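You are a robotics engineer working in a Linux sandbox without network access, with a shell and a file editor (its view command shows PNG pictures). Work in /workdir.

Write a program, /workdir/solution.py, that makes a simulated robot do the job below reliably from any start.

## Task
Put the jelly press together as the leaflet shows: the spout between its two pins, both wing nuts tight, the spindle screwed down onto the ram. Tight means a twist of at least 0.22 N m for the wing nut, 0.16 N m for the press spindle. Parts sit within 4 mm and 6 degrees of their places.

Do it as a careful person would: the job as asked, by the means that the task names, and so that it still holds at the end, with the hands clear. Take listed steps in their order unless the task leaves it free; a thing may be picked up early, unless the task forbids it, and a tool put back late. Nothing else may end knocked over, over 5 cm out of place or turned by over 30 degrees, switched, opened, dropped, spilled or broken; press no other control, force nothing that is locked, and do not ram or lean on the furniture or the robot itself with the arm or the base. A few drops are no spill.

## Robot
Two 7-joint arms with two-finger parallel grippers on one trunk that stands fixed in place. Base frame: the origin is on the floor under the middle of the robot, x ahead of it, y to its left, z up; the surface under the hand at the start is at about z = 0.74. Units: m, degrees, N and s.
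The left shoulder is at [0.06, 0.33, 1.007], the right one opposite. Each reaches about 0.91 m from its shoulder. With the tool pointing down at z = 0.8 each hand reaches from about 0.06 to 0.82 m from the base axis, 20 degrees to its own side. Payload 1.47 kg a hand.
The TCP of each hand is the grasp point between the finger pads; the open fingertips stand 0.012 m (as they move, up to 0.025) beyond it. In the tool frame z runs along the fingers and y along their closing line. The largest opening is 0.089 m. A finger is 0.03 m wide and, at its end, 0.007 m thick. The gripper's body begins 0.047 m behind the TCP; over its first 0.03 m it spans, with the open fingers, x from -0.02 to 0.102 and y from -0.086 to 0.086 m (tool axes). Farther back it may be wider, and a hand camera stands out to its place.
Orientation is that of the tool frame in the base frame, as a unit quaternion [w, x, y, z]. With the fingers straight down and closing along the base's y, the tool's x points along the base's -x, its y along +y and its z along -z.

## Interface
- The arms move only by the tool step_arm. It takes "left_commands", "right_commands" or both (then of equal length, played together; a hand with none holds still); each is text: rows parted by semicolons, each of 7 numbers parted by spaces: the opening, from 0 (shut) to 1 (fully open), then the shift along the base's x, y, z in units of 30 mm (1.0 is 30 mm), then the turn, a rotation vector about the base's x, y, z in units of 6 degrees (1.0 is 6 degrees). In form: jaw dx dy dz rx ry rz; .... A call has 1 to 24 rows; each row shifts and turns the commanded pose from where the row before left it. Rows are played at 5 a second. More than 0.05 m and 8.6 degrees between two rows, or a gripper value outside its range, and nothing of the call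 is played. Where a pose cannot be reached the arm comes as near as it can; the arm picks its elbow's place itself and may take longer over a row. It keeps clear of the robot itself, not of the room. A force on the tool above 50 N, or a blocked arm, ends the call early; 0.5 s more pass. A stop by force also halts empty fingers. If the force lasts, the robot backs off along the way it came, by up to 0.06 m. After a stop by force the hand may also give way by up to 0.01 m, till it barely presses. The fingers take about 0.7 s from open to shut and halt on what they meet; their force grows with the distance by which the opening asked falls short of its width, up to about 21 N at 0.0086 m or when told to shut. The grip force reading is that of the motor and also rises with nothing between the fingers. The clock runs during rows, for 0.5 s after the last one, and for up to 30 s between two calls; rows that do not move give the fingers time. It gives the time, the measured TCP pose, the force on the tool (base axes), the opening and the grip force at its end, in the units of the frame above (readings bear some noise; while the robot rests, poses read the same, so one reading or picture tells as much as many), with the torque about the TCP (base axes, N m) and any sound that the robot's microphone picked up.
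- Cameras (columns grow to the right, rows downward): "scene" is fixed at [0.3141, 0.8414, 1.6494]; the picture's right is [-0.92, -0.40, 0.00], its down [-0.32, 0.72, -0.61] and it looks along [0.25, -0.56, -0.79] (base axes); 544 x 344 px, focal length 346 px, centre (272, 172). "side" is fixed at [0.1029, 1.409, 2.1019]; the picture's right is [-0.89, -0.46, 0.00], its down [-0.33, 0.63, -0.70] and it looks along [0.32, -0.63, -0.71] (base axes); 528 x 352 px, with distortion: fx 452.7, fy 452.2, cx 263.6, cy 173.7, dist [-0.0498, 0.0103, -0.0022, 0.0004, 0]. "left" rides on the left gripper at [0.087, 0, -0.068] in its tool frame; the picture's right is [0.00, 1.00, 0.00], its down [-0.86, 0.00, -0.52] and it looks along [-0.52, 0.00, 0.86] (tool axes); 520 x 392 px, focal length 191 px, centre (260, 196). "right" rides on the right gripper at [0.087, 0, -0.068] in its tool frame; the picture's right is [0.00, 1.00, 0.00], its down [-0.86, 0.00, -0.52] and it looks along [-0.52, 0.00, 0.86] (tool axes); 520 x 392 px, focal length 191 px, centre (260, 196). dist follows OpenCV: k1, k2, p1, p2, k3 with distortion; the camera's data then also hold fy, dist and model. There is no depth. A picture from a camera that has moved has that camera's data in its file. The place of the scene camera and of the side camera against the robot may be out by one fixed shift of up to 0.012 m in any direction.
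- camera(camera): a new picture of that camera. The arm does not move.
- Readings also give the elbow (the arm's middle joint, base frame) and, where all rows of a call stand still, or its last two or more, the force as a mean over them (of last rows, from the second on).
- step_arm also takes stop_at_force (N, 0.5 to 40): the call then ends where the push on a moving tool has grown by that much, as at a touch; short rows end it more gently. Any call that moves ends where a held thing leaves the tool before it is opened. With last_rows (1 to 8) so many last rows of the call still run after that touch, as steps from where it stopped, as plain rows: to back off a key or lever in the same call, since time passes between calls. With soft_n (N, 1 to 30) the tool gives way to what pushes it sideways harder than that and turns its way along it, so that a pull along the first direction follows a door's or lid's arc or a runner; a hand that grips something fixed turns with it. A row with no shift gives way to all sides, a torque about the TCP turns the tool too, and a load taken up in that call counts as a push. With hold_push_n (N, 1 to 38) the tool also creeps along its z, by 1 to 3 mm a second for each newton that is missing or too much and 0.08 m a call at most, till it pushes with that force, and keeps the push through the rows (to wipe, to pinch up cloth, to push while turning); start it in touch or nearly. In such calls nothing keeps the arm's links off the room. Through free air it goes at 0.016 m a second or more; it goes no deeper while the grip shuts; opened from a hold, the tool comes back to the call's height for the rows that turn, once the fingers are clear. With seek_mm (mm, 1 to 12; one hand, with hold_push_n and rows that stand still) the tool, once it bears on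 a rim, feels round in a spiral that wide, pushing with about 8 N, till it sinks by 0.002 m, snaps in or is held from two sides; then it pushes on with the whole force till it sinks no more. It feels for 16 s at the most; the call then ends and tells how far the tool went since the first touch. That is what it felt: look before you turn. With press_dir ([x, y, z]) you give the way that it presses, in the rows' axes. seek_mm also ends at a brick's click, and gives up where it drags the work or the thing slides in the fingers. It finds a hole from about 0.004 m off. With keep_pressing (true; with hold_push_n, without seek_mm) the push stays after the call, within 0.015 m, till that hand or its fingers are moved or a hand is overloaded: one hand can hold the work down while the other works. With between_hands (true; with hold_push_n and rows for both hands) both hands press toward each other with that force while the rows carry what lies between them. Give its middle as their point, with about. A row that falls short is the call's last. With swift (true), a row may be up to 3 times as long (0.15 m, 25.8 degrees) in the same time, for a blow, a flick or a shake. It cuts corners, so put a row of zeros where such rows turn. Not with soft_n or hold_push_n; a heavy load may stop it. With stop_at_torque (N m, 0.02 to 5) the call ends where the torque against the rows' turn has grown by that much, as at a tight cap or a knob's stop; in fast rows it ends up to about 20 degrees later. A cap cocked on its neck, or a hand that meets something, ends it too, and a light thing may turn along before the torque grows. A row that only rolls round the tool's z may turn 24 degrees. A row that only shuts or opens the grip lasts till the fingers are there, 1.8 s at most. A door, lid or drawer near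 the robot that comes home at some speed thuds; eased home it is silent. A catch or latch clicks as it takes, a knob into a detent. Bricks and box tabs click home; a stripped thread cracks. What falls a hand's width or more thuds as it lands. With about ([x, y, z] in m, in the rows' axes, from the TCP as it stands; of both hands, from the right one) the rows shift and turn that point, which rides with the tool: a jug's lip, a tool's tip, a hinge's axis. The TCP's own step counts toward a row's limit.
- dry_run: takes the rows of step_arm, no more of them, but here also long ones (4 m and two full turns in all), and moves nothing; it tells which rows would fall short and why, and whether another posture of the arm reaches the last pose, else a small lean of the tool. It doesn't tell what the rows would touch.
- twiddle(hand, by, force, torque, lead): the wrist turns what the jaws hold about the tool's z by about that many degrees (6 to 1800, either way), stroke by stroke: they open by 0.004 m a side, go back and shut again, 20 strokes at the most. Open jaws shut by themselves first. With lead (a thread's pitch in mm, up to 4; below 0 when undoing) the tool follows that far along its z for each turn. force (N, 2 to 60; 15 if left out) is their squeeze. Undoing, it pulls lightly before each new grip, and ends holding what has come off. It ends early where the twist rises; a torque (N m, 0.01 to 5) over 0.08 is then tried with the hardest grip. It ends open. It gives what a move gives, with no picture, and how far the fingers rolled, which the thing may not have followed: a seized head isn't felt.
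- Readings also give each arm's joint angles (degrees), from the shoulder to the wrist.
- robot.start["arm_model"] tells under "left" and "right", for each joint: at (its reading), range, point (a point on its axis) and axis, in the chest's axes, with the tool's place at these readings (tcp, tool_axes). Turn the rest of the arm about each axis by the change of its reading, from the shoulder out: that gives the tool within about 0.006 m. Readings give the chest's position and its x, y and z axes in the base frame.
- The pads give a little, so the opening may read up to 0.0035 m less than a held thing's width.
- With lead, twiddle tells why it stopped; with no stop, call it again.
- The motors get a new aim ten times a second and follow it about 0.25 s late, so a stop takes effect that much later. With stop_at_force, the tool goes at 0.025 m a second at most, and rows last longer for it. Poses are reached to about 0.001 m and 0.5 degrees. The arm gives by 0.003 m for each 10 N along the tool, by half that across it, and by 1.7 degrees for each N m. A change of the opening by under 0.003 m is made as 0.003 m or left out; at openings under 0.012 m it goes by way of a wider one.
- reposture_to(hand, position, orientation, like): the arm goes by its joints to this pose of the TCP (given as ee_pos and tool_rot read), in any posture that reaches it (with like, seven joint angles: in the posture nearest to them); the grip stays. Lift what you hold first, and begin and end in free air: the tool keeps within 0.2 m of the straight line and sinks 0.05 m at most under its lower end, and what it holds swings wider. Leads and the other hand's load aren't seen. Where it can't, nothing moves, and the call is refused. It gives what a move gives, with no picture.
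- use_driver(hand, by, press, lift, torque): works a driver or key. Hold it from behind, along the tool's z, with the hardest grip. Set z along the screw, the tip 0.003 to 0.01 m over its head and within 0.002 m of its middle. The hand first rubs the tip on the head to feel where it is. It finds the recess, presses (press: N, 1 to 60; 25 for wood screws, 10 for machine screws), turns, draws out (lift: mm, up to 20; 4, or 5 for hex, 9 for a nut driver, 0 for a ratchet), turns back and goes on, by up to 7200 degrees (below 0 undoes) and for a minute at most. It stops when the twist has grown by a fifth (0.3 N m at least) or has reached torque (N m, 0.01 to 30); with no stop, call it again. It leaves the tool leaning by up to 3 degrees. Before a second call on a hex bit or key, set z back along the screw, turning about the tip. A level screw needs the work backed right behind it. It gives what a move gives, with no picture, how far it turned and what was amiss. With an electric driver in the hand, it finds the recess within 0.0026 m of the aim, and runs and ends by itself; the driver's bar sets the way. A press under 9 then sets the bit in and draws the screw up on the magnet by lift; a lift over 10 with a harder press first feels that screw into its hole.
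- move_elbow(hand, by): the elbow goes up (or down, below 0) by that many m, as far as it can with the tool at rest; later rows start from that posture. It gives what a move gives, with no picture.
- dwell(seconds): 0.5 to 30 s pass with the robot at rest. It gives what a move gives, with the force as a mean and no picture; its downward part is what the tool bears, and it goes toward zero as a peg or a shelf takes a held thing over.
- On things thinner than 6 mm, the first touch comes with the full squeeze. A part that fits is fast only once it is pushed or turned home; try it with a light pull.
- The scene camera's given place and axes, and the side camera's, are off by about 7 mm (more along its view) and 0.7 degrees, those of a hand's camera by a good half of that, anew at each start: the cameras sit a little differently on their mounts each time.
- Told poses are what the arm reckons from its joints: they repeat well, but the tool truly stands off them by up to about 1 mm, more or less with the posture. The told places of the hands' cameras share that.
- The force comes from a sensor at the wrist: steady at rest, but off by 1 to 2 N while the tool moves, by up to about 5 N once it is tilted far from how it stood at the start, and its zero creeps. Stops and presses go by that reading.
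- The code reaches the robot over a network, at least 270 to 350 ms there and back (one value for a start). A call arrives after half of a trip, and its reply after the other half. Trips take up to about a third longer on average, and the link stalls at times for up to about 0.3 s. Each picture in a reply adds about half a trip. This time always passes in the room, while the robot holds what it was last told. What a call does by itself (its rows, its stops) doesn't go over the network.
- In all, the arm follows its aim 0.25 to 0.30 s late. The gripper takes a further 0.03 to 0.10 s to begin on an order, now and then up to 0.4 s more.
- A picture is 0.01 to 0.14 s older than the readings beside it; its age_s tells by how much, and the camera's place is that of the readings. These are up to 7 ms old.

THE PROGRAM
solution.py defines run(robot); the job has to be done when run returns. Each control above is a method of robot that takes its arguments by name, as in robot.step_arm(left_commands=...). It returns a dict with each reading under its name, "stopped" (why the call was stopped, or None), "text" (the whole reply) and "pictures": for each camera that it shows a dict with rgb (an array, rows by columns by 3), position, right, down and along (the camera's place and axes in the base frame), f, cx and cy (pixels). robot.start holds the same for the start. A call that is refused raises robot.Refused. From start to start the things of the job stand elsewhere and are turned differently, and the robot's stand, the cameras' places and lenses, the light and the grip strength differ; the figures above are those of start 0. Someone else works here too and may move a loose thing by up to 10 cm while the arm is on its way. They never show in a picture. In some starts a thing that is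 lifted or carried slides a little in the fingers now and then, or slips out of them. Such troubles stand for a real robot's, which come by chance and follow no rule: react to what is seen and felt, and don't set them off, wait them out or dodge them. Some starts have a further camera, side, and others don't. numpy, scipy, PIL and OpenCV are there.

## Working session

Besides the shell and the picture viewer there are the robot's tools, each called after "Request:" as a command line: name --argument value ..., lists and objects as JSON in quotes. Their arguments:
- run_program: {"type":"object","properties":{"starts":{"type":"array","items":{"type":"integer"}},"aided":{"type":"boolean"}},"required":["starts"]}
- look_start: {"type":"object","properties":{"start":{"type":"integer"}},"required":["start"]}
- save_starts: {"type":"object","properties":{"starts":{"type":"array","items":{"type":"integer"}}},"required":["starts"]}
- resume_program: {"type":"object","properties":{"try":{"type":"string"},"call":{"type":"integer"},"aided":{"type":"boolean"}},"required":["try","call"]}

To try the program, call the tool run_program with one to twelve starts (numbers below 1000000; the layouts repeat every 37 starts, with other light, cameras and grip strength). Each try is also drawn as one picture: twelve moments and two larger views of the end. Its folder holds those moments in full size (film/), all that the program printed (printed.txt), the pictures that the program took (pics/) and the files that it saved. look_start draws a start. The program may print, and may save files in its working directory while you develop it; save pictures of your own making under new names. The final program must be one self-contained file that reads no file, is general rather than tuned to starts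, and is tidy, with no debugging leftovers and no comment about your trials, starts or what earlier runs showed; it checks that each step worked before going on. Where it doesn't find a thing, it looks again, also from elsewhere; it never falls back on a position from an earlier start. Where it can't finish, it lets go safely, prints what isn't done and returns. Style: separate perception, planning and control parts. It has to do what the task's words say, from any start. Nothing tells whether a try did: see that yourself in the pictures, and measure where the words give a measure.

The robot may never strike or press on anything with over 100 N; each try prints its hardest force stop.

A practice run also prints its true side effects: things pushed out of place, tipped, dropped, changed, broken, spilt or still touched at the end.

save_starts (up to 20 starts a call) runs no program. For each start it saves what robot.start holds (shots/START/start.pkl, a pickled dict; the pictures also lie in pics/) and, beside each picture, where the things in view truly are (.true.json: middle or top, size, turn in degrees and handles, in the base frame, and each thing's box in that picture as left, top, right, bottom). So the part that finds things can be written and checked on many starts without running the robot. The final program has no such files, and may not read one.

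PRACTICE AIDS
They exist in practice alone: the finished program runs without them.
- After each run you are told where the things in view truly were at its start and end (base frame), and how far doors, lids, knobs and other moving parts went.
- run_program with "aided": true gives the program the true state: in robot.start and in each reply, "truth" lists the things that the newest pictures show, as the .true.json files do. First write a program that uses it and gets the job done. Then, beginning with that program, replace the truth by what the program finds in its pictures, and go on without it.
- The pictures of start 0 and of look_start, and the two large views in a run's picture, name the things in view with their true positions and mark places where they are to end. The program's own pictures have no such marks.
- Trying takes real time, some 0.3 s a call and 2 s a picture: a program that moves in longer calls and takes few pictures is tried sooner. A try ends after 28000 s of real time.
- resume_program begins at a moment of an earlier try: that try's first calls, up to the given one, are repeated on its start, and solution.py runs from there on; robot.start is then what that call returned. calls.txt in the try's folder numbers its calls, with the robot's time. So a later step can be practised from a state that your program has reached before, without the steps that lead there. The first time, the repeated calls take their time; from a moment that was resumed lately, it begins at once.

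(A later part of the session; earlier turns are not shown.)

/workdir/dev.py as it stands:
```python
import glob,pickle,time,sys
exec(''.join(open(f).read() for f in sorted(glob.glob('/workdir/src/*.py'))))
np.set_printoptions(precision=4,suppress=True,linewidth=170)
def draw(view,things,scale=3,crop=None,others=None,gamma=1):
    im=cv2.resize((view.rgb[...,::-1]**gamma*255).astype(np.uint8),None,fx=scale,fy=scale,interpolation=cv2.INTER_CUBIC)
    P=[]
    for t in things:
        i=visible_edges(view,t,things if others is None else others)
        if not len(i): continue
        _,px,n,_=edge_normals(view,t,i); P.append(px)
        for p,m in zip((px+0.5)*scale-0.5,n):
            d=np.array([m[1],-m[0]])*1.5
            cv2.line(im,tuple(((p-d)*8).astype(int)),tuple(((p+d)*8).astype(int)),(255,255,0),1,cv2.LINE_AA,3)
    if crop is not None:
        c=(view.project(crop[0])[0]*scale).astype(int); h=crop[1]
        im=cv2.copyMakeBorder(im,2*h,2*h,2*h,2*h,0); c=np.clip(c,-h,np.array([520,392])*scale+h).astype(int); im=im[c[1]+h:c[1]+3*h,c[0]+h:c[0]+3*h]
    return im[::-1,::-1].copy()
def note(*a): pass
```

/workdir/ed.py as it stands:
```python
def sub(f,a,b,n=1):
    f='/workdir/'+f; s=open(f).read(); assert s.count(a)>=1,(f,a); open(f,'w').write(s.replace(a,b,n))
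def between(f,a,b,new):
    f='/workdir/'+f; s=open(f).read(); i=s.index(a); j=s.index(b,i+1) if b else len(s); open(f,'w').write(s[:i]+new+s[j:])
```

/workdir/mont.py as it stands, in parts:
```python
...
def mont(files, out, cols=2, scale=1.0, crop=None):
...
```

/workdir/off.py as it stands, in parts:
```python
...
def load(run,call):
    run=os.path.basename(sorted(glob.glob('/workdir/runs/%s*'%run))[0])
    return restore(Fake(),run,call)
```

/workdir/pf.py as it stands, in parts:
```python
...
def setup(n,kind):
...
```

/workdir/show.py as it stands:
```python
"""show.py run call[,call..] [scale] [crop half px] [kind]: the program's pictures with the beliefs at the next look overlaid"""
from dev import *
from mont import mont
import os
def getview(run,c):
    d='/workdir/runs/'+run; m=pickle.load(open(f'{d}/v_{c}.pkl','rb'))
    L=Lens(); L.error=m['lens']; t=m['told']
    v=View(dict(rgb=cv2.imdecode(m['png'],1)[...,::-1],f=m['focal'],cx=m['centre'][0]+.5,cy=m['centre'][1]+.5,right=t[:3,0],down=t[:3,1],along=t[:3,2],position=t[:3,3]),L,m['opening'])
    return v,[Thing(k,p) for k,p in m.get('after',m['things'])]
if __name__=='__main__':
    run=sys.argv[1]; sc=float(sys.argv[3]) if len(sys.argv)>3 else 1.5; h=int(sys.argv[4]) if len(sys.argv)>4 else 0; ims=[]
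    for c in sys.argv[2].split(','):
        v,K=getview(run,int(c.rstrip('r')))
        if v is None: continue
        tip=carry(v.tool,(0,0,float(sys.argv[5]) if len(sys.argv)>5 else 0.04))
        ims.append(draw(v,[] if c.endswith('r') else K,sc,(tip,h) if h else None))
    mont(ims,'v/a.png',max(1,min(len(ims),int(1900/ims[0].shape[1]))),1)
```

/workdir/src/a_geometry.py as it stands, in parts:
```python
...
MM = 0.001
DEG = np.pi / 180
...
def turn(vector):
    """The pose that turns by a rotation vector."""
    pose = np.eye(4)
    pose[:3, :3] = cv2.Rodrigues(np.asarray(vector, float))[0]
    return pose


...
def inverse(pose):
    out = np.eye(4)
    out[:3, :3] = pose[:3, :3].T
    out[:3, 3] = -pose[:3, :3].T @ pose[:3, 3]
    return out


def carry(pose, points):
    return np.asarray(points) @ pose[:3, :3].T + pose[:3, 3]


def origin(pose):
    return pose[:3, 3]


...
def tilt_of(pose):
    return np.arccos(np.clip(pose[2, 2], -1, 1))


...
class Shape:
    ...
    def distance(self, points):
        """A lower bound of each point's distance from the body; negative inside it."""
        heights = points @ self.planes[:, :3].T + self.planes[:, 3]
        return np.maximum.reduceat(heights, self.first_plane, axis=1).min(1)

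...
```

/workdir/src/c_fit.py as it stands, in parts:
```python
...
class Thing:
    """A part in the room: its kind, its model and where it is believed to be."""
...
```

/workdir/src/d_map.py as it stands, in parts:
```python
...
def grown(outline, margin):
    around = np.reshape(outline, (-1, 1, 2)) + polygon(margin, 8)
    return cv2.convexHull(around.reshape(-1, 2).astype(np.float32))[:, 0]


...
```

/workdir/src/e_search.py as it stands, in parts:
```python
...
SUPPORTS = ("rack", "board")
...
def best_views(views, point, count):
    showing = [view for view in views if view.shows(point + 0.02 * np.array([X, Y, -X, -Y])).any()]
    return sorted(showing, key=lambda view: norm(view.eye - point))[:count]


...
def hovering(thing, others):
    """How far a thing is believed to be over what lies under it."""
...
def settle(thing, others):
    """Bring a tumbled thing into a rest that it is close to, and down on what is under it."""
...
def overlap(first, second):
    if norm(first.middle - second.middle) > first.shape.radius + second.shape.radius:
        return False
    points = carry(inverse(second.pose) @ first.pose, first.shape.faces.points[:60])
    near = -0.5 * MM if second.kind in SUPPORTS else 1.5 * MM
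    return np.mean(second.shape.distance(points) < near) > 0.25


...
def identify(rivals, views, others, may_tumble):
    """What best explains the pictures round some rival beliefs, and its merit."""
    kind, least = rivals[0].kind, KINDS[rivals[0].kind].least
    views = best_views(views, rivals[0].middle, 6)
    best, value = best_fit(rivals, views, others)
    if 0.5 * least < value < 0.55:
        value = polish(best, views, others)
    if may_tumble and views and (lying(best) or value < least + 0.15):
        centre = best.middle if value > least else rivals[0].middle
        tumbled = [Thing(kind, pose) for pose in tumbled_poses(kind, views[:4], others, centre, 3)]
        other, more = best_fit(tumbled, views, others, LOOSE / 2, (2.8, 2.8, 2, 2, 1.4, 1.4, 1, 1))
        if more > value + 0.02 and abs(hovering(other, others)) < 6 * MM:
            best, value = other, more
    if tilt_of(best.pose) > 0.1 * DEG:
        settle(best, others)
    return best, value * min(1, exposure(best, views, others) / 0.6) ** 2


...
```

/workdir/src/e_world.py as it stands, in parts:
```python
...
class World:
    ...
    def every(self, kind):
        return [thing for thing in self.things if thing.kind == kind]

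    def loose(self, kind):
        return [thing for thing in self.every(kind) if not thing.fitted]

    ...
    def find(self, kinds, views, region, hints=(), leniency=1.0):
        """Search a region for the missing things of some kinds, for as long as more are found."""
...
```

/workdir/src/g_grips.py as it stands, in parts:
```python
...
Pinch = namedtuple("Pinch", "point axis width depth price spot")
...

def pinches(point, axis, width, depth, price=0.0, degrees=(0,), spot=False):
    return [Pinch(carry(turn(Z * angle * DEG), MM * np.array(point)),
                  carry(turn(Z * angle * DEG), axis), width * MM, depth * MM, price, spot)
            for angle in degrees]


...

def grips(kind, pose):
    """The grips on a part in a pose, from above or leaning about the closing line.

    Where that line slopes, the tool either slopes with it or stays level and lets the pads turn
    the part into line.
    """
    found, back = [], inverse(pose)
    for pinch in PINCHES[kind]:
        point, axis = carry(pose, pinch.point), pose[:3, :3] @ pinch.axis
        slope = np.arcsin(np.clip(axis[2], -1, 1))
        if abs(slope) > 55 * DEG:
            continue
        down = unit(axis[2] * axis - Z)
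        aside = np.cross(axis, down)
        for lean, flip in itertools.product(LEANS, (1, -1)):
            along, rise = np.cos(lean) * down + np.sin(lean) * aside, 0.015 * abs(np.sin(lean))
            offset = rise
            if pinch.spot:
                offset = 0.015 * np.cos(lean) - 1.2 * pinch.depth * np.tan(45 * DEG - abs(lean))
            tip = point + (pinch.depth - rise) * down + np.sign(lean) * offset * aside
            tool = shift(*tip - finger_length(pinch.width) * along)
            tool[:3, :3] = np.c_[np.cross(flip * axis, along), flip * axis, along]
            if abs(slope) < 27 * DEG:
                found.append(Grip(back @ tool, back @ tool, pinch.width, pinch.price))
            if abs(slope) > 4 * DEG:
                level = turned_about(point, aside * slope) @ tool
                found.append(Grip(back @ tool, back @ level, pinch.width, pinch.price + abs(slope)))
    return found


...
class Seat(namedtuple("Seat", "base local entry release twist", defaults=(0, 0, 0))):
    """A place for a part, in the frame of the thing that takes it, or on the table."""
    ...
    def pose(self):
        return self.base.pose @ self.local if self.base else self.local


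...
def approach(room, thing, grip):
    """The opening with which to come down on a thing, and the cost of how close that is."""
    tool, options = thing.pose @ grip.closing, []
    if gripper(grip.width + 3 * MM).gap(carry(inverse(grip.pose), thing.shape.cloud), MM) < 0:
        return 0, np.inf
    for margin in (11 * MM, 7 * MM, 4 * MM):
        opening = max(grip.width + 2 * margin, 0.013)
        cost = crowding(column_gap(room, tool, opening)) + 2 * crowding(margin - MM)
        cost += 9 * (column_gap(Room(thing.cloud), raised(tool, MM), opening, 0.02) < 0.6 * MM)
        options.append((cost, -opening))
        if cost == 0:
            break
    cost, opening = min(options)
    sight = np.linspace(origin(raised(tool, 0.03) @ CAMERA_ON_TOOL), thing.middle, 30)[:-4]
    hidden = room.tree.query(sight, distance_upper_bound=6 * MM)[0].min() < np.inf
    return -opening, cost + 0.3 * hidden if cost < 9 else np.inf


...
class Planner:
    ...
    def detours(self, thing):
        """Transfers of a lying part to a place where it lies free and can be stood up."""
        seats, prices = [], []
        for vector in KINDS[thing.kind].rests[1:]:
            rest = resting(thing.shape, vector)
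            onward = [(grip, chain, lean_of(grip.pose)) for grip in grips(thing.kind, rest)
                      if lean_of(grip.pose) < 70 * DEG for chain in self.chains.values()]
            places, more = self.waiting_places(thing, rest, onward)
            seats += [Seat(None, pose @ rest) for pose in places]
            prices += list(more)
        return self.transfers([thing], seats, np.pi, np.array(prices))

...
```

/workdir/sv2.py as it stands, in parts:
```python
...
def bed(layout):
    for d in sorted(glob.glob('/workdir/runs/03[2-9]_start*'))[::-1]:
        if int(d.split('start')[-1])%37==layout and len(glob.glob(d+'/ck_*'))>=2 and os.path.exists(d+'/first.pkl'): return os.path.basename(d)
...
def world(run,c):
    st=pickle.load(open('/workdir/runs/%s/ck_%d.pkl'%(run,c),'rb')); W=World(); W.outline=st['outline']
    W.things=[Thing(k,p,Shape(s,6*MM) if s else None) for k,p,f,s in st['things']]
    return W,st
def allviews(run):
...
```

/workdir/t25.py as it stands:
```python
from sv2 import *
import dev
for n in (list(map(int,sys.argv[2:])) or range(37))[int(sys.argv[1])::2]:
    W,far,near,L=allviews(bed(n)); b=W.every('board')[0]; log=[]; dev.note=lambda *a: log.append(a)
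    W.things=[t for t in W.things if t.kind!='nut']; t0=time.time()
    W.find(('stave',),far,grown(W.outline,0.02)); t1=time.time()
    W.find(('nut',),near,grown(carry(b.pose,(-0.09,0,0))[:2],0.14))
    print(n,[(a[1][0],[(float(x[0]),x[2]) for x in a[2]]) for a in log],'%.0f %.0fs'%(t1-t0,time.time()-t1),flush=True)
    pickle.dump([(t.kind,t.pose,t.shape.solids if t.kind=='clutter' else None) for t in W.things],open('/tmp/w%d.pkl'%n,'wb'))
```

View /workdir/v/a.png

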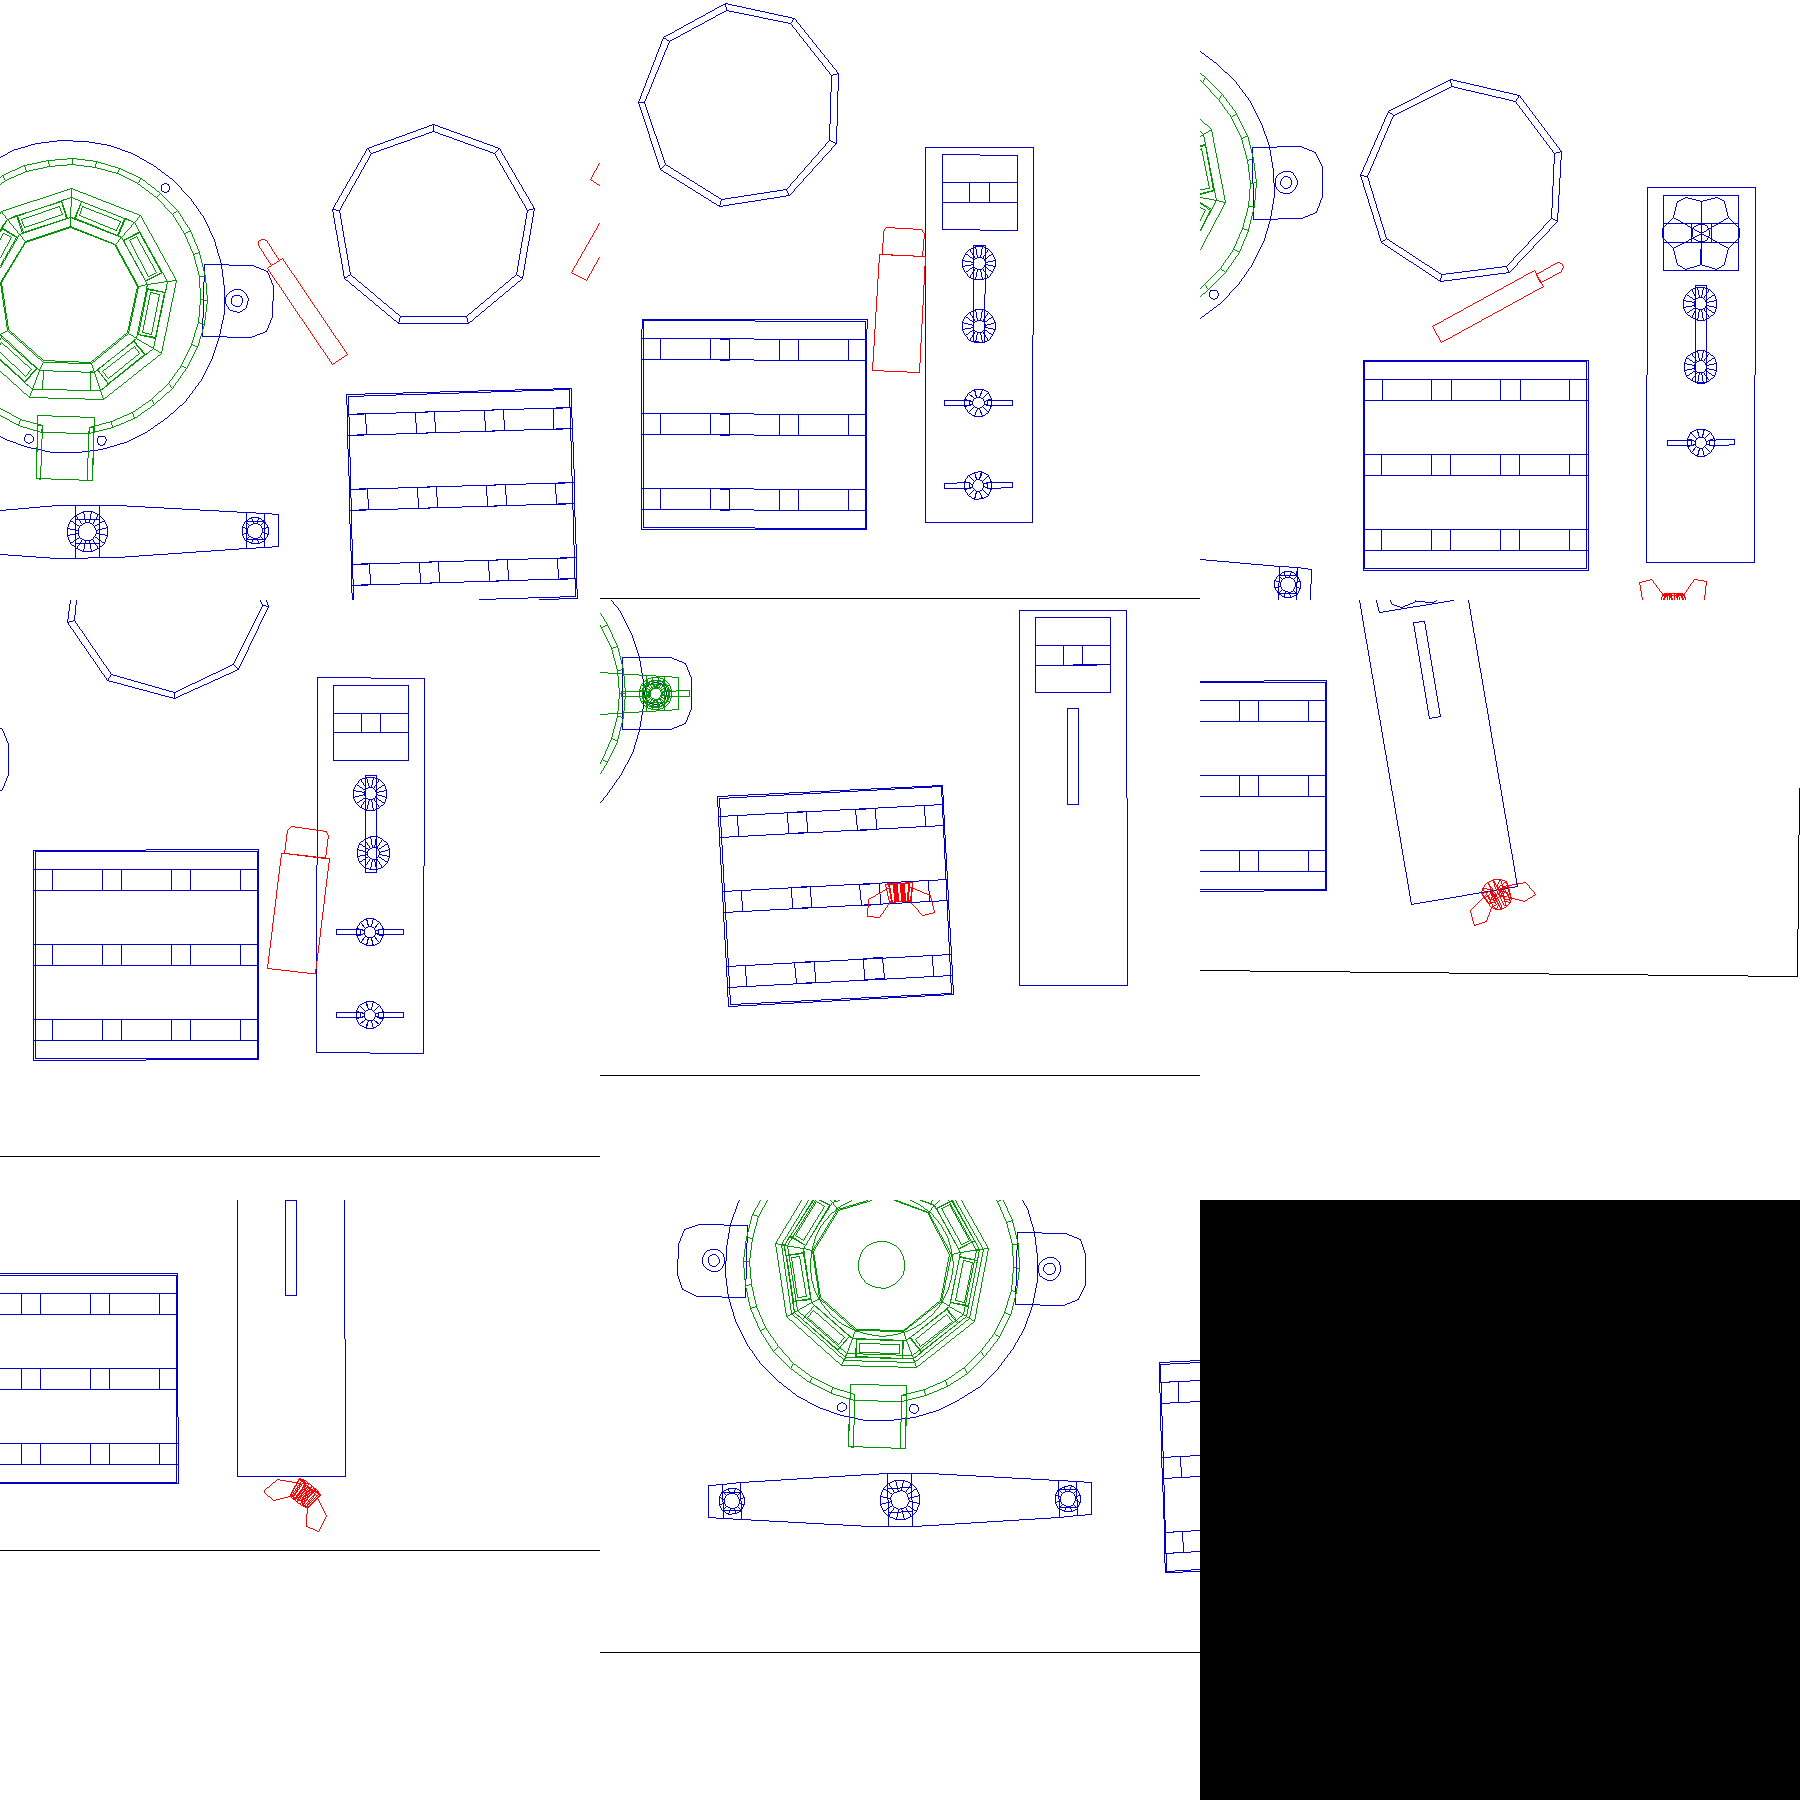

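```bash
cd /workdir && export OMP_NUM_THREADS=1 && cat > t28.py <<'EOF'
from pf import *
H=setup(6,'nut'); th=H.world.loose('nut')[0]
W,far,near,L=allviews(bed(6)); vs_=best_views(near+far,th.middle,4)
mont([draw(v,[],4,(th.middle,230)) for v in vs_]+[draw(v,[th]+H.world.every('rack'),4,(th.middle,230)) for v in vs_],'v/a.png',4,1)
EOF
python t28.py
```

```text
(no output)
```

View /workdir/v/a.png

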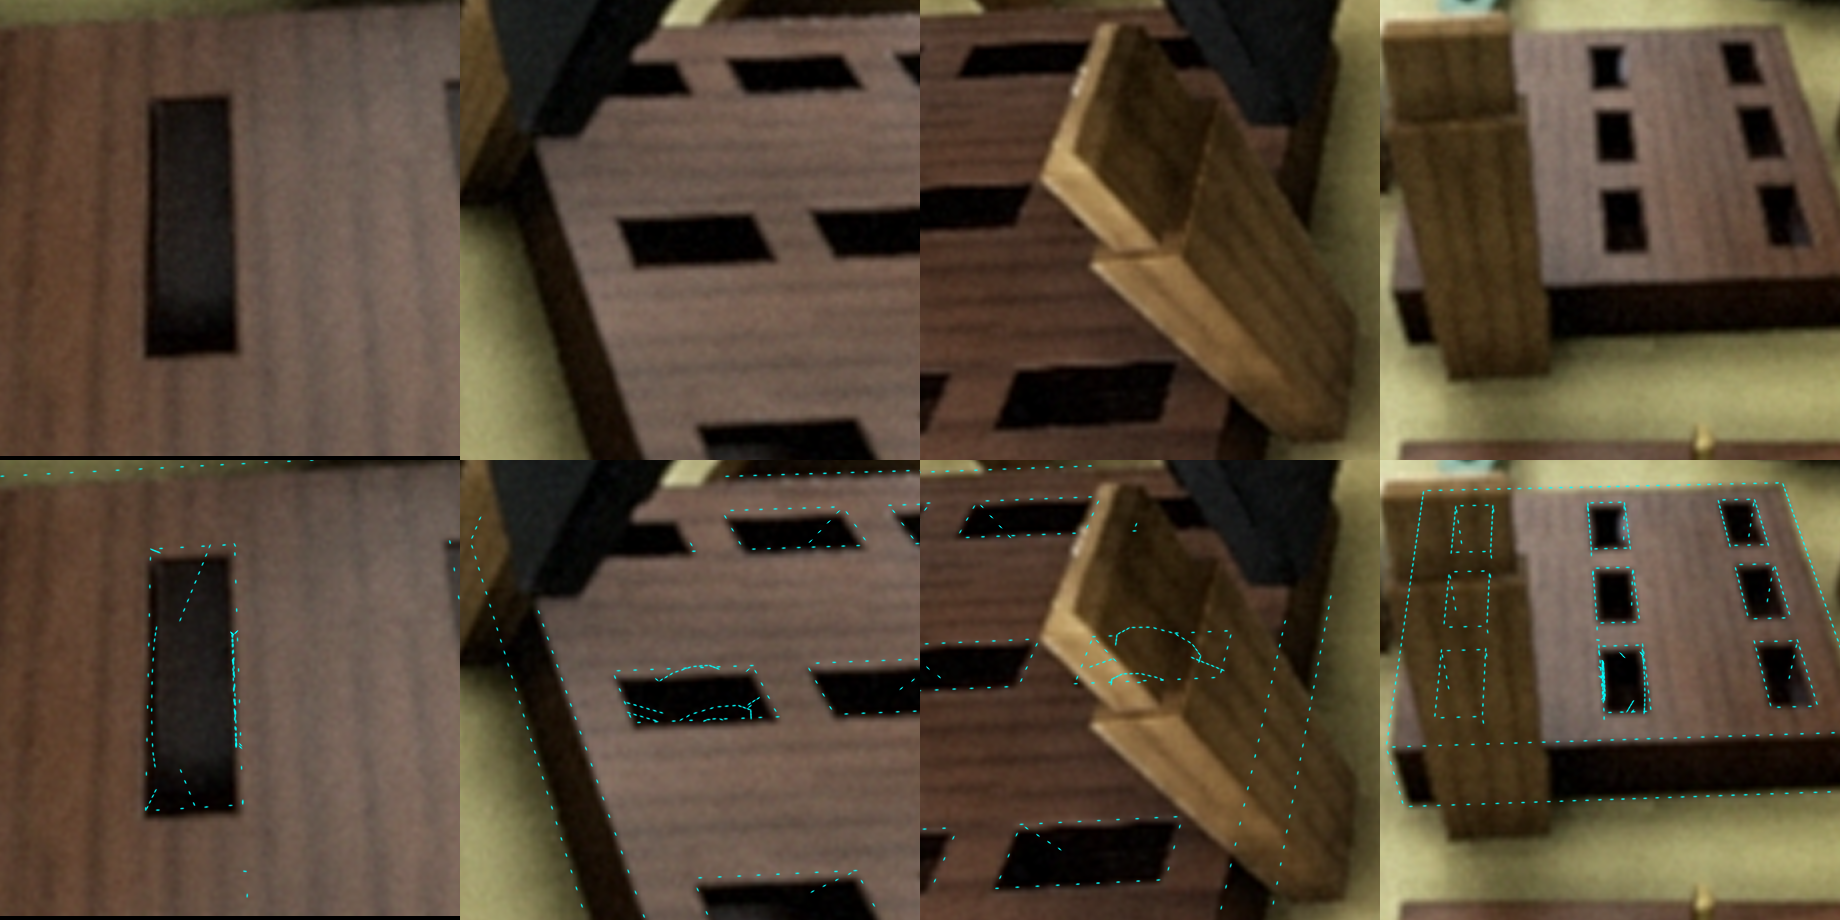

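```bash
cd /workdir && export OMP_NUM_THREADS=1 && (python t25.py 0 > /tmp/o0.txt & python t25.py 1 > /tmp/o1.txt; wait); sort -n /tmp/o0.txt /tmp/o1.txt | cut -c1-220
```

```text
0 [('n', [(0.71, 0), (0.56, 98), (0.31, 0)])] 0 15s
1 [('n', [(0.73, 0), (0.64, 96)])] 0 2s
2 [('n', [(0.67, 0), (0.5, 89), (0.26, 107)])] 0 6s
3 [('n', [(0.56, 0), (0.46, 98)])] 0 5s
4 [('n', [(0.67, 0), (0.53, 104), (0.38, 107)])] 0 6s
5 [('n', [(0.69, 0), (0.59, 98)])] 0 2s
6 [('n', [(0.6, 0), (0.52, 91)])] 0 8s
7 [('n', [(0.75, 0), (0.71, 0)])] 0 1s
8 [('n', [(0.76, 0), (0.72, 0)])] 0 1s
9 [('n', [(0.6, 0), (0.52, 133), (0.24, 114)])] 0 11s
10 [('n', [(0.63, 0), (0.62, 0), (0.25, 107)])] 0 2s
11 [('n', [(0.61, 125), (0.6, 100), (0.34, 77)])] 0 11s
12 [('n', [(0.71, 0), (0.58, 0)])] 0 1s
13 [('n', [(0.75, 0), (0.72, 0)])] 0 1s
14 [('n', [(0.58, 0), (0.53, 0), (0.36, 98)])] 0 8s
15 [('n', [(0.59, 0), (0.46, 96), (0.26, 98)])] 0 11s
16 [('n', [(0.66, 0), (0.59, 139)])] 0 2s
17 [('n', [(0.61, 0), (0.6, 0)])] 0 1s
18 [('n', [(0.6, 98), (0.59, 98)])] 0 3s
19 [('n', [(0.65, 0), (0.59, 0)])] 0 1s
20 [('n', [(0.75, 0), (0.6, 0)])] 0 3s
21 [('s', [(0.49, 0)]), ('n', [(0.7, 0), (0.62, 98), (0.44, 98)])] 4 8s
22 [('s', [(0.54, 0)]), ('n', [(0.73, 0), (0.71, 0)])] 3 1s
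23 [('n', [(0.59, 0), (0.58, 0)])] 0 2s
24 [('n', [(0.64, 98), (0.57, 98), (0.38, 54)])] 0 8s
25 [('n', [(0.64, 0), (0.61, 0), (0.15, 91)])] 0 2s
26 [('n', [(0.71, 0), (0.64, 0)])] 0 1s
27 [('n', [(0.76, 0), (0.73, 0)])] 0 1s
28 [('n', [(0.66, 0), (0.64, 0), (0.41, 90)])] 0 3s
29 [('n', [(0.75, 0), (0.73, 0)])] 0 2s
30 [('n', [(0.69, 0), (0.66, 0)])] 0 1s
31 [('n', [(0.65, 0), (0.55, 97), (0.22, 0)])] 0 4s
32 [('n', [(0.74, 0), (0.65, 0)])] 0 1s
33 [('n', [(0.61, 0), (0.49, 98), (0.28, 93)])] 0 3s
34 [('n', [(0.66, 0), (0.65, 0)])] 0 1s
35 [('n', [(0.51, 0), (0.41, 99), (0.4, 98)])] 0 19s
36 [('s', [(0.51, 0)]), ('n', [(0.69, 0), (0.67, 98)])] 4 7s
```

```bash
cd /workdir && cat ed.py sm.sh lg.sh; cat off.py | head -20
```

```text
def sub(f,a,b,n=1):
    f='/workdir/'+f; s=open(f).read(); assert s.count(a)>=1,(f,a); open(f,'w').write(s.replace(a,b,n))
def between(f,a,b,new):
    f='/workdir/'+f; s=open(f).read(); i=s.index(a); j=s.index(b,i+1) if b else len(s); open(f,'w').write(s[:i]+new+s[j:])
#!/bin/bash
# sm.sh run [pattern]
for r in /workdir/runs/$1*; do echo "== $(basename $r) $(tail -1 $r/calls.txt)"; grep -E "${2:-SEATED|LOST|TROUBLE|MOVED|NOT CONF|RELAY|found nut}" $r/log.txt | sed 's/ [0-9]*s\]/]/; s/  */ /g; s/\[ /[/g' | python3 -c "
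import sys,re
for l in sys.stdin: print(re.sub(r'(\d\.\d\d)\d+',r'\1',l.rstrip())[:${3:-120}])"; done
#!/bin/bash
# lg.sh run from to
awk -v a=$2 -v b=$3 '{n=substr($1,2)+0} n>=a && n<=b' $(ls -d /workdir/runs/$1* | head -1)/log.txt | sed 's/ [0-9]*s\]/]/; s/  */ /g; s/\[ /[/g' | cut -c1-${4:-170}
"""offline restore of a checkpoint"""
import os,sys
os.makedirs('/tmp/off',exist_ok=True); os.chdir('/tmp/off')
import glob
exec(''.join(open(f).read() for f in sorted(glob.glob('/workdir/src/*.py')))+open('/workdir/devtail.py').read())
def note(*a): print(" ".join("%.3f" % x if isinstance(x, float) else str(x) for x in a).replace("np.float64", "").replace("array", ""))
class Fake:
    Refused=Exception; start=None
def load(run,call):
    run=os.path.basename(sorted(glob.glob('/workdir/runs/%s*'%run))[0])
    return restore(Fake(),run,call)
```

```bash
cd /workdir && export OMP_NUM_THREADS=1 && python - <<'EOF'
from ed import *
sub('src/e_search.py','''    near = -0.5 * MM if second.kind in SUPPORTS else 1.5 * MM
    return np.mean(second.shape.distance(points) < near) > 0.25''','''    near, share = (-1.5 * MM, 0.08) if second.kind in SUPPORTS else (1.5 * MM, 0.25)
    return np.mean(second.shape.distance(points) < near) > share''')
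between('src/g_grips.py','def pinches(','def grips(','''def pinches(point, axis, width, depths, price=0.0, degrees=(0,), spot=False):
    """Pinches in some turns about the part's z, each dearer the less deep the fingers reach."""
    return [Pinch(carry(turn(Z * angle * DEG), MM * np.array(point)),
                  carry(turn(Z * angle * DEG), axis), width * MM, depth * MM, price + 0.2 * k, spot)
            for angle in degrees for k, depth in enumerate(depths)]


LEANS = np.radians([0, 10, -10, 20, -20, 35, -35, 45, -45, 55, -55])
SIDES, ROUND_ABOUT = range(0, 360, 40), range(0, 180, 15)
PINCHES = {
    "pan": pinches((89.4, 0, 13), X, 6, [8.8], 0, range(40, 321, 20)),
    "ring": pinches((56, 0, 13), X, 24, [11, 3.5], 0, SIDES),
    "stave": [pinch for height, price in ((66, 0), (48, 0.1), (30, 0.4), (14, 0.5))
              for pinch in pinches((0, 0, height), Y, 11.8, [11, -3], price)
              + pinches((0, 0, height), X, 30.6, [5, 1, -2.7], price + 0.05)]
    + pinches((0, 0, 87), Y, 6, [8], 0.2) + pinches((0, 0, 87), X, 27, [8, 3], 0.2),
    "hoop": pinches((62.2, 0, 12), X, 4.4, [10, 3.5], 0, SIDES),
    "ram": pinches((0, 0, 80), X, 31.2, [14, 6], 0, ROUND_ABOUT),
    "yoke": pinches((0, 0, 8), Y, 34.8, [7]),
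    "washer": pinches((0, 0, 2), X, 21.8, [4, 1.3], 0, ROUND_ABOUT, spot=True),
    "nut": (pinches((0, 0, 17), Y, 3.4, [4])
            + pinches((0, 0, 18.5), X, 44.6, [5.3, 3.8], 0.3, spot=True)
            + pinches((0, 0, 11), Z, 22.2, [5, 2], 0.2) + pinches((0, 0, 6), Z, 12.2, [-2.5], 0.6)
            + pinches((0, 0, 9), X, 43, [2], 0.8)),
    "spindle": (pinches((0, 0, 67.3), Y, 48, [8], 0, (0, 60, 120))
                + pinches((0, 0, 67.3), X, 51.8, [12], 0.2, (0, 60, 120))
                + pinches((0, 0, 67.3), Z, 14.6, [-8], 0.2)),
}


''')
sub('src/g_grips.py','(11 * MM, 7 * MM, 4 * MM)','(11 * MM, 7 * MM, 4 * MM, 2.5 * MM)')
sub('src/g_grips.py','''            seats += [Seat(None, pose @ rest) for pose in places]
            prices += list(more)''','''            for drop in (0, 4 * MM, 9 * MM):
                seats += [Seat(None, pose @ rest, drop, drop) for pose in places]
                prices += list(more + 30 * drop)''')
EOF
python t25.py 0 6; python pf.py 8:stave 23:stave 33:stave 34:stave 8:yoke | cut -c1-330
```

```text
6 [('n', [(0.54, 98), (0.18, 149)]), ('n', [(0.21, 98), (0.18, 149)])] 0 30s
8 stave [ 0.6165 -0.0063  0.7555] 90 z [0.8329 0.5534 0.0006] dist [np.float64(0.65), np.float64(0.64)] reach 148 ok [(0, 12), (10, 12), (20, 12), (35, 12), (45, 12), (55, 12)]
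23 stave [ 0.6188 -0.2475  0.7468] 90 z [ 0.9985 -0.0553 -0.0019] dist [np.float64(0.8), np.float64(0.57)] reach 153 ok [(1, 31), (10, 31), (20, 31), (35, 31), (45, 31), (55, 31)]
33 stave [ 0.495  -0.1163  0.7557] 90 z [ 0.4855 -0.8743 -0.0025] dist [np.float64(0.62), np.float64(0.48)] reach 198 ok [(1, 12), (10, 12), (20, 12), (35, 12), (45, 12), (55, 12)]
34 stave [ 0.5211 -0.2018  0.7516] 89 z [ 0.9925 -0.1211  0.0183] dist [np.float64(0.7), np.float64(0.48)] reach 515 ok [(10, 31), (20, 31), (35, 27), (45, 27), (55, 27)]
8 yoke [0.4619 0.1355 0.751 ] 0 z [0. 0. 1.] dist [np.float64(0.45), np.float64(0.62)] reach 22 ok [(0, 35), (10, 35), (20, 35), (35, 35), (45, 35), (55, 35)]
```

```bash
cd /workdir && export OMP_NUM_THREADS=1 && cat > t28.py <<'EOF'
from pf import *
n=int(sys.argv[1])
old=[t for t in setup(6,'nut').world.every('nut')]
W,far,near,L=allviews(bed(n)); b=W.every('board')[0]
T=[Thing(k,p) for k,p,s in pickle.load(open('/tmp/w%d.pkl'%n,'rb')) if k=='nut']
print([(carry(inverse(b.pose),t.middle),tilt_of(t.pose)/DEG) for t in T])
mont([draw(v,T,1.8,(carry(b.pose,(-0.1,0,0)),300)) for v in near[:6]],'v/a.png',3,1)
EOF
python t28.py 6
```

```text
[(array([-0.0898, -0.0172,  0.0151]), np.float64(98.0006395171039))]
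```

View /workdir/v/a.png

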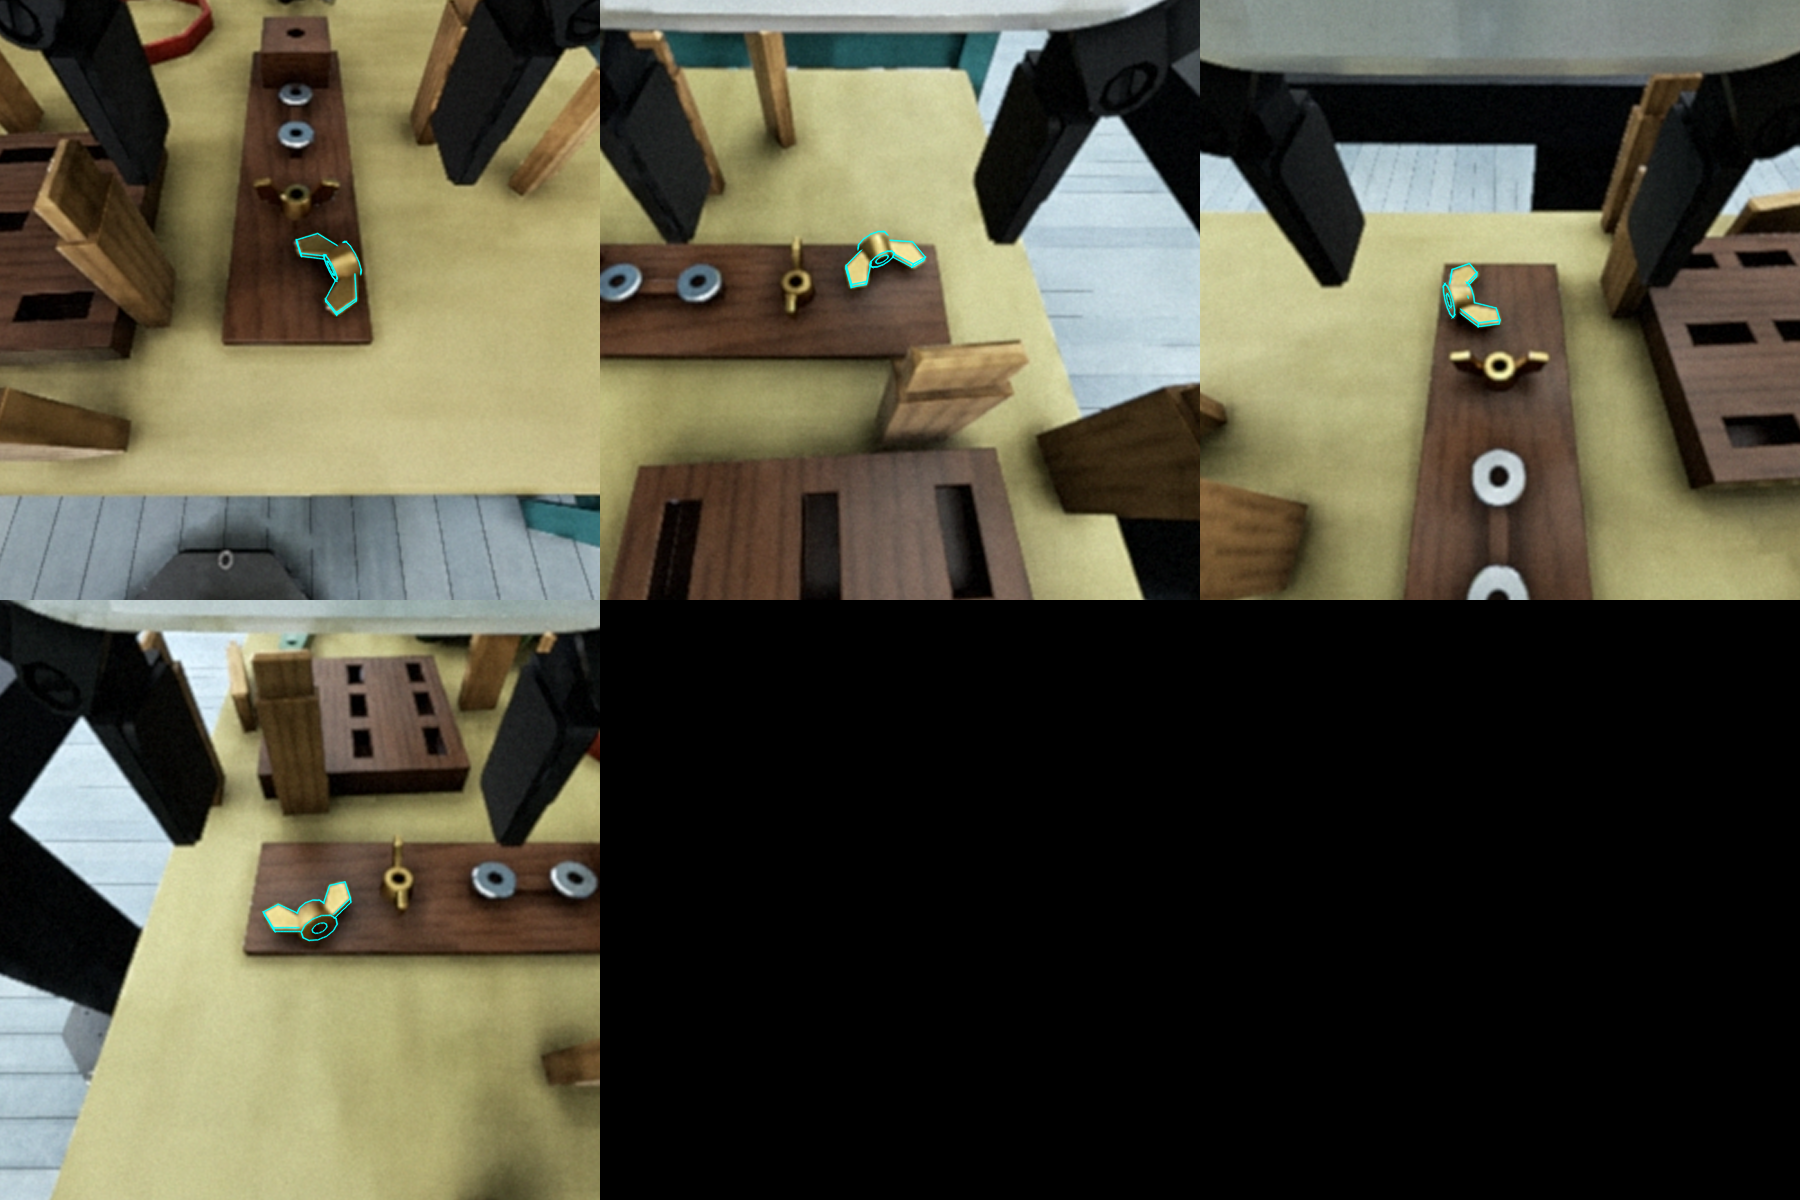

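```bash
cd /workdir && export OMP_NUM_THREADS=1 && cat > t29.py <<'EOF'
from sv2 import *
import dev
n=int(sys.argv[1]); W,far,near,L=allviews(bed(n)); b=W.every('board')[0]; print('board',b.pose[:3,3],tilt_of(b.pose)/DEG)
idf=dev.identify
def ident(r,v,o,m):
    t,val=idf(r,v,o,m); print(carry(inverse(b.pose),origin(t.pose))/MM,round(tilt_of(t.pose)/DEG),round(val,2),[x.kind for x in o if overlap(t,x)],hovering(t,o)/MM); return t,val
dev.identify=ident
W.things=[t for t in W.things if t.kind!='nut']
W.find(('nut',),near,grown(carry(b.pose,(-0.09,0,0))[:2],0.14))
EOF
python t29.py 6
```

```text
board [ 0.5453 -0.141   0.74  ] 0.0
[-44.4923   0.9722   5.9826] 0 0.6 ['board'] -1.7174005794317317
[-77.9044  79.5082   3.3529] 43 0.11 ['rack'] -3.955415206598799
[-103.5188   73.607    18.7874] 92 0.1 ['stave'] -3.6781075829495835
[-106.0185  117.5561   16.0479] 106 0.33 ['rack'] -3.849683888360195
[ -6.7041 127.684   13.5111] 98 0.37 ['rack'] -3.9788692603063645
[-56.7901 116.2267  16.8034] 91 0.52 ['rack'] -3.971394213198384
[49.1126  0.9097 25.4416] 150 0.22 ['board', 'washer'] -3.9993269947116135
[-85.3453 -27.2737  16.6125] 98 0.54 [] 2.6573080888492306e-07
[-107.7069  133.8206   31.5869] 149 0.18 [] -3.9931718562931042
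[-125.3047   71.6646   11.4054] 29 0.19 ['rack'] -3.988104893905149
[50.3451  0.0361 24.0099] 150 0.19 ['board', 'washer'] -5.058820988784629
[-56.6348 105.5075  28.3762] 92 0.24 ['rack'] -3.6241309561868333
[-44.4923   0.9722   5.9826] 0 0.6 ['board'] -1.7174005794317317
[-77.9044  79.5082   3.3529] 43 0.11 ['rack'] -3.955415206598799
[-103.5188   73.607    18.7874] 92 0.1 ['stave'] -3.6781075829495835
[-106.0185  117.5561   16.0479] 106 0.33 ['rack'] -3.849683888360195
[-82.7631 -27.8819  12.7334] 104 0.09 ['board', 'nut'] -3.9927123080867
[ -6.7041 127.684   13.5111] 98 0.37 ['rack'] -3.9788692603063645
[-56.7901 116.2267  16.8034] 91 0.52 ['rack'] -3.971394213198384
[49.1126  0.9097 25.4416] 150 0.22 ['board', 'washer'] -3.9993269947116135
[-115.889   -35.6594   14.5684] 98 0.15 [] -3.995061651139263
[-107.7069  133.8206   31.5869] 149 0.18 [] -3.9931718562931042
[-100.5326   81.7011   30.6123] 98 0.21 [] 5.893226878717073e-08
```

```bash
cd /workdir && export OMP_NUM_THREADS=1 && python - <<'EOF'
from ed import *
sub('src/e_search.py','''    if tilt_of(best.pose) > 0.1 * DEG:
        settle(best, others)
''','''    settle(best, others)
''')
EOF
(python t25.py 0 > /tmp/o0.txt & python t25.py 1 > /tmp/o1.txt; wait); sort -n /tmp/o0.txt /tmp/o1.txt | sed "s/[][(),']//g" | paste -sd'|' | cut -c1-2000
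```

```text
0 n 0.71 0 0.56 98 0.31 0 0 16s|1 n 0.73 0 0.64 96 0 2s|2 n 0.67 0 0.5 98 0.26 107 0 13s|3 n 0.56 0 0.46 98 0 5s|4 n 0.67 0 0.53 104 0 7s|5 n 0.69 0 0.59 98 0 2s|6 n 0.6 0 0.54 98 0 12s|7 n 0.75 0 0.71 0 0 1s|8 n 0.76 0 0.72 0 0 1s|9 n 0.6 0 0.52 133 0.24 114 0 12s|10 n 0.63 0 0.62 0 0.25 107 0 3s|11 n 0.61 125 0.6 100 0 10s|12 n 0.71 0 0.58 0 0 1s|13 n 0.75 0 0.72 0 0 1s|14 n 0.58 0 0.53 0 0.25 87 0 9s|15 n 0.59 0 0.46 96 0.22 104 0 11s|16 n 0.66 0 0.59 139 0 2s|17 n 0.61 0 0.6 0 0 1s|18 n 0.6 98 0.59 98 0 3s|19 n 0.65 0 0.59 0 0 1s|20 n 0.75 0 0.6 0 0 3s|21 s 0.49 0 n 0.7 0 0.62 98 0.28 0 4 9s|22 s 0.54 0 n 0.73 0 0.71 0 3 1s|23 n 0.59 0 0.58 0 0 2s|24 n 0.64 98 0.57 98 0.38 54 0 9s|25 n 0.64 0 0.61 0 0.15 91 0 2s|26 n 0.71 0 0.64 0 0 1s|27 n 0.76 0 0.73 0 0 1s|28 n 0.66 0 0.64 0 0 3s|29 n 0.75 0 0.73 0 0 2s|30 n 0.69 0 0.66 0 0 1s|31 n 0.65 0 0.55 97 0.12 0 0 4s|32 n 0.74 0 0.65 0 0 1s|33 n 0.61 0 0.49 98 0.28 93 0 3s|34 n 0.66 0 0.65 0 0 1s|35 n 0.51 0 0.41 99 0 21s|36 s 0.51 0 n 0.69 0 0.67 98 4 7s
```

```bash
cd /workdir && export OMP_NUM_THREADS=1 && rm /tmp/f*.pkl; (python t27.py 0 2 8 6 10 16 23 33 34 35 36 > /tmp/p0.txt & python t27.py 1 2 8 6 10 16 23 33 34 35 36 > /tmp/p1.txt; wait); sort -n /tmp/p0.txt /tmp/p1.txt
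```

```text
2 R10 [relay nut r w45/67 lean0,0 tilt98] [relay nut r w45/67 lean35,39 tilt24] [relay spi r w52/74 lean45,45 tilt90] [relay spi l w15/37 lean10,10 tilt90] [relay spi l w15/37 lean10,10 tilt90] [relay spi l w15/37 lean10,10 tilt90] 25s
6 R6 [relay sta l w12/26 lean35,55] [relay nut r w45/67 lean35,39 tilt24] [relay spi r w52/74 lean10,10 tilt90] [put spi r w52/74 lean35,55] 17s
8 R8 [relay sta l w12/26 lean0,0 tilt90] [relay sta l w12/34 lean45,45] [relay spi r w15/37 lean10,10 tilt90] [put spi l w52/74 lean55,35] 24s
10 R8 [relay sta l w12/26 lean1,0 tilt90] [relay sta l w12/34 lean55,35] [relay spi r w52/74 lean35,35 tilt90] [relay spi r w15/37 lean10,10 tilt90] [relay spi r w52/74 lean0,0 tilt90] [put spi l w52/74 lean45,45] 35s
16 R8 FAIL nut 1 [put spi r w48/70 lean35,35] 20s
23 R11 [relay sta r w31/45 lean1,0 tilt90] [relay sta r w31/53 lean35,55] [relay spi r w15/37 lean45,45 tilt90] [relay spi r w15/37 lean10,10 tilt90] [relay spi r w15/37 lean10,10 tilt90] [relay spi r w15/37 lean10,10 tilt90] 22s
33 R3 [relay sta r w12/34 lean45,45] [relay nut l w45/67 lean35,39 tilt24] [put spi r w48/70 lean10,10] 18s
34 R5 [relay sta r w27/41 lean35,54 lev] [put spi r w52/74 lean35,55] 18s
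35 R3 FAIL nut 1 [put spi r w48/62 lean35,55 lev] 26s
36 R16 [relay sta r w31/39 lean45,45] [relay sta r w12/34 lean0,0] [relay sta r w12/34 lean0,0] [relay sta r w12/34 lean0,0] [relay sta r w12/34 lean0,0] [relay sta r w12/34 lean0,0] [relay sta r w12/34 lean0,0] [relay nut l w45/67 lean35,39 tilt24] [relay spi r w52/74 lean0,0 tilt90] [relay spi r w52/74 lean0,0 tilt90] [relay spi r w52/74 lean0,0 tilt90] [relay spi r w52/74 lean0,0 tilt90] 73s
```

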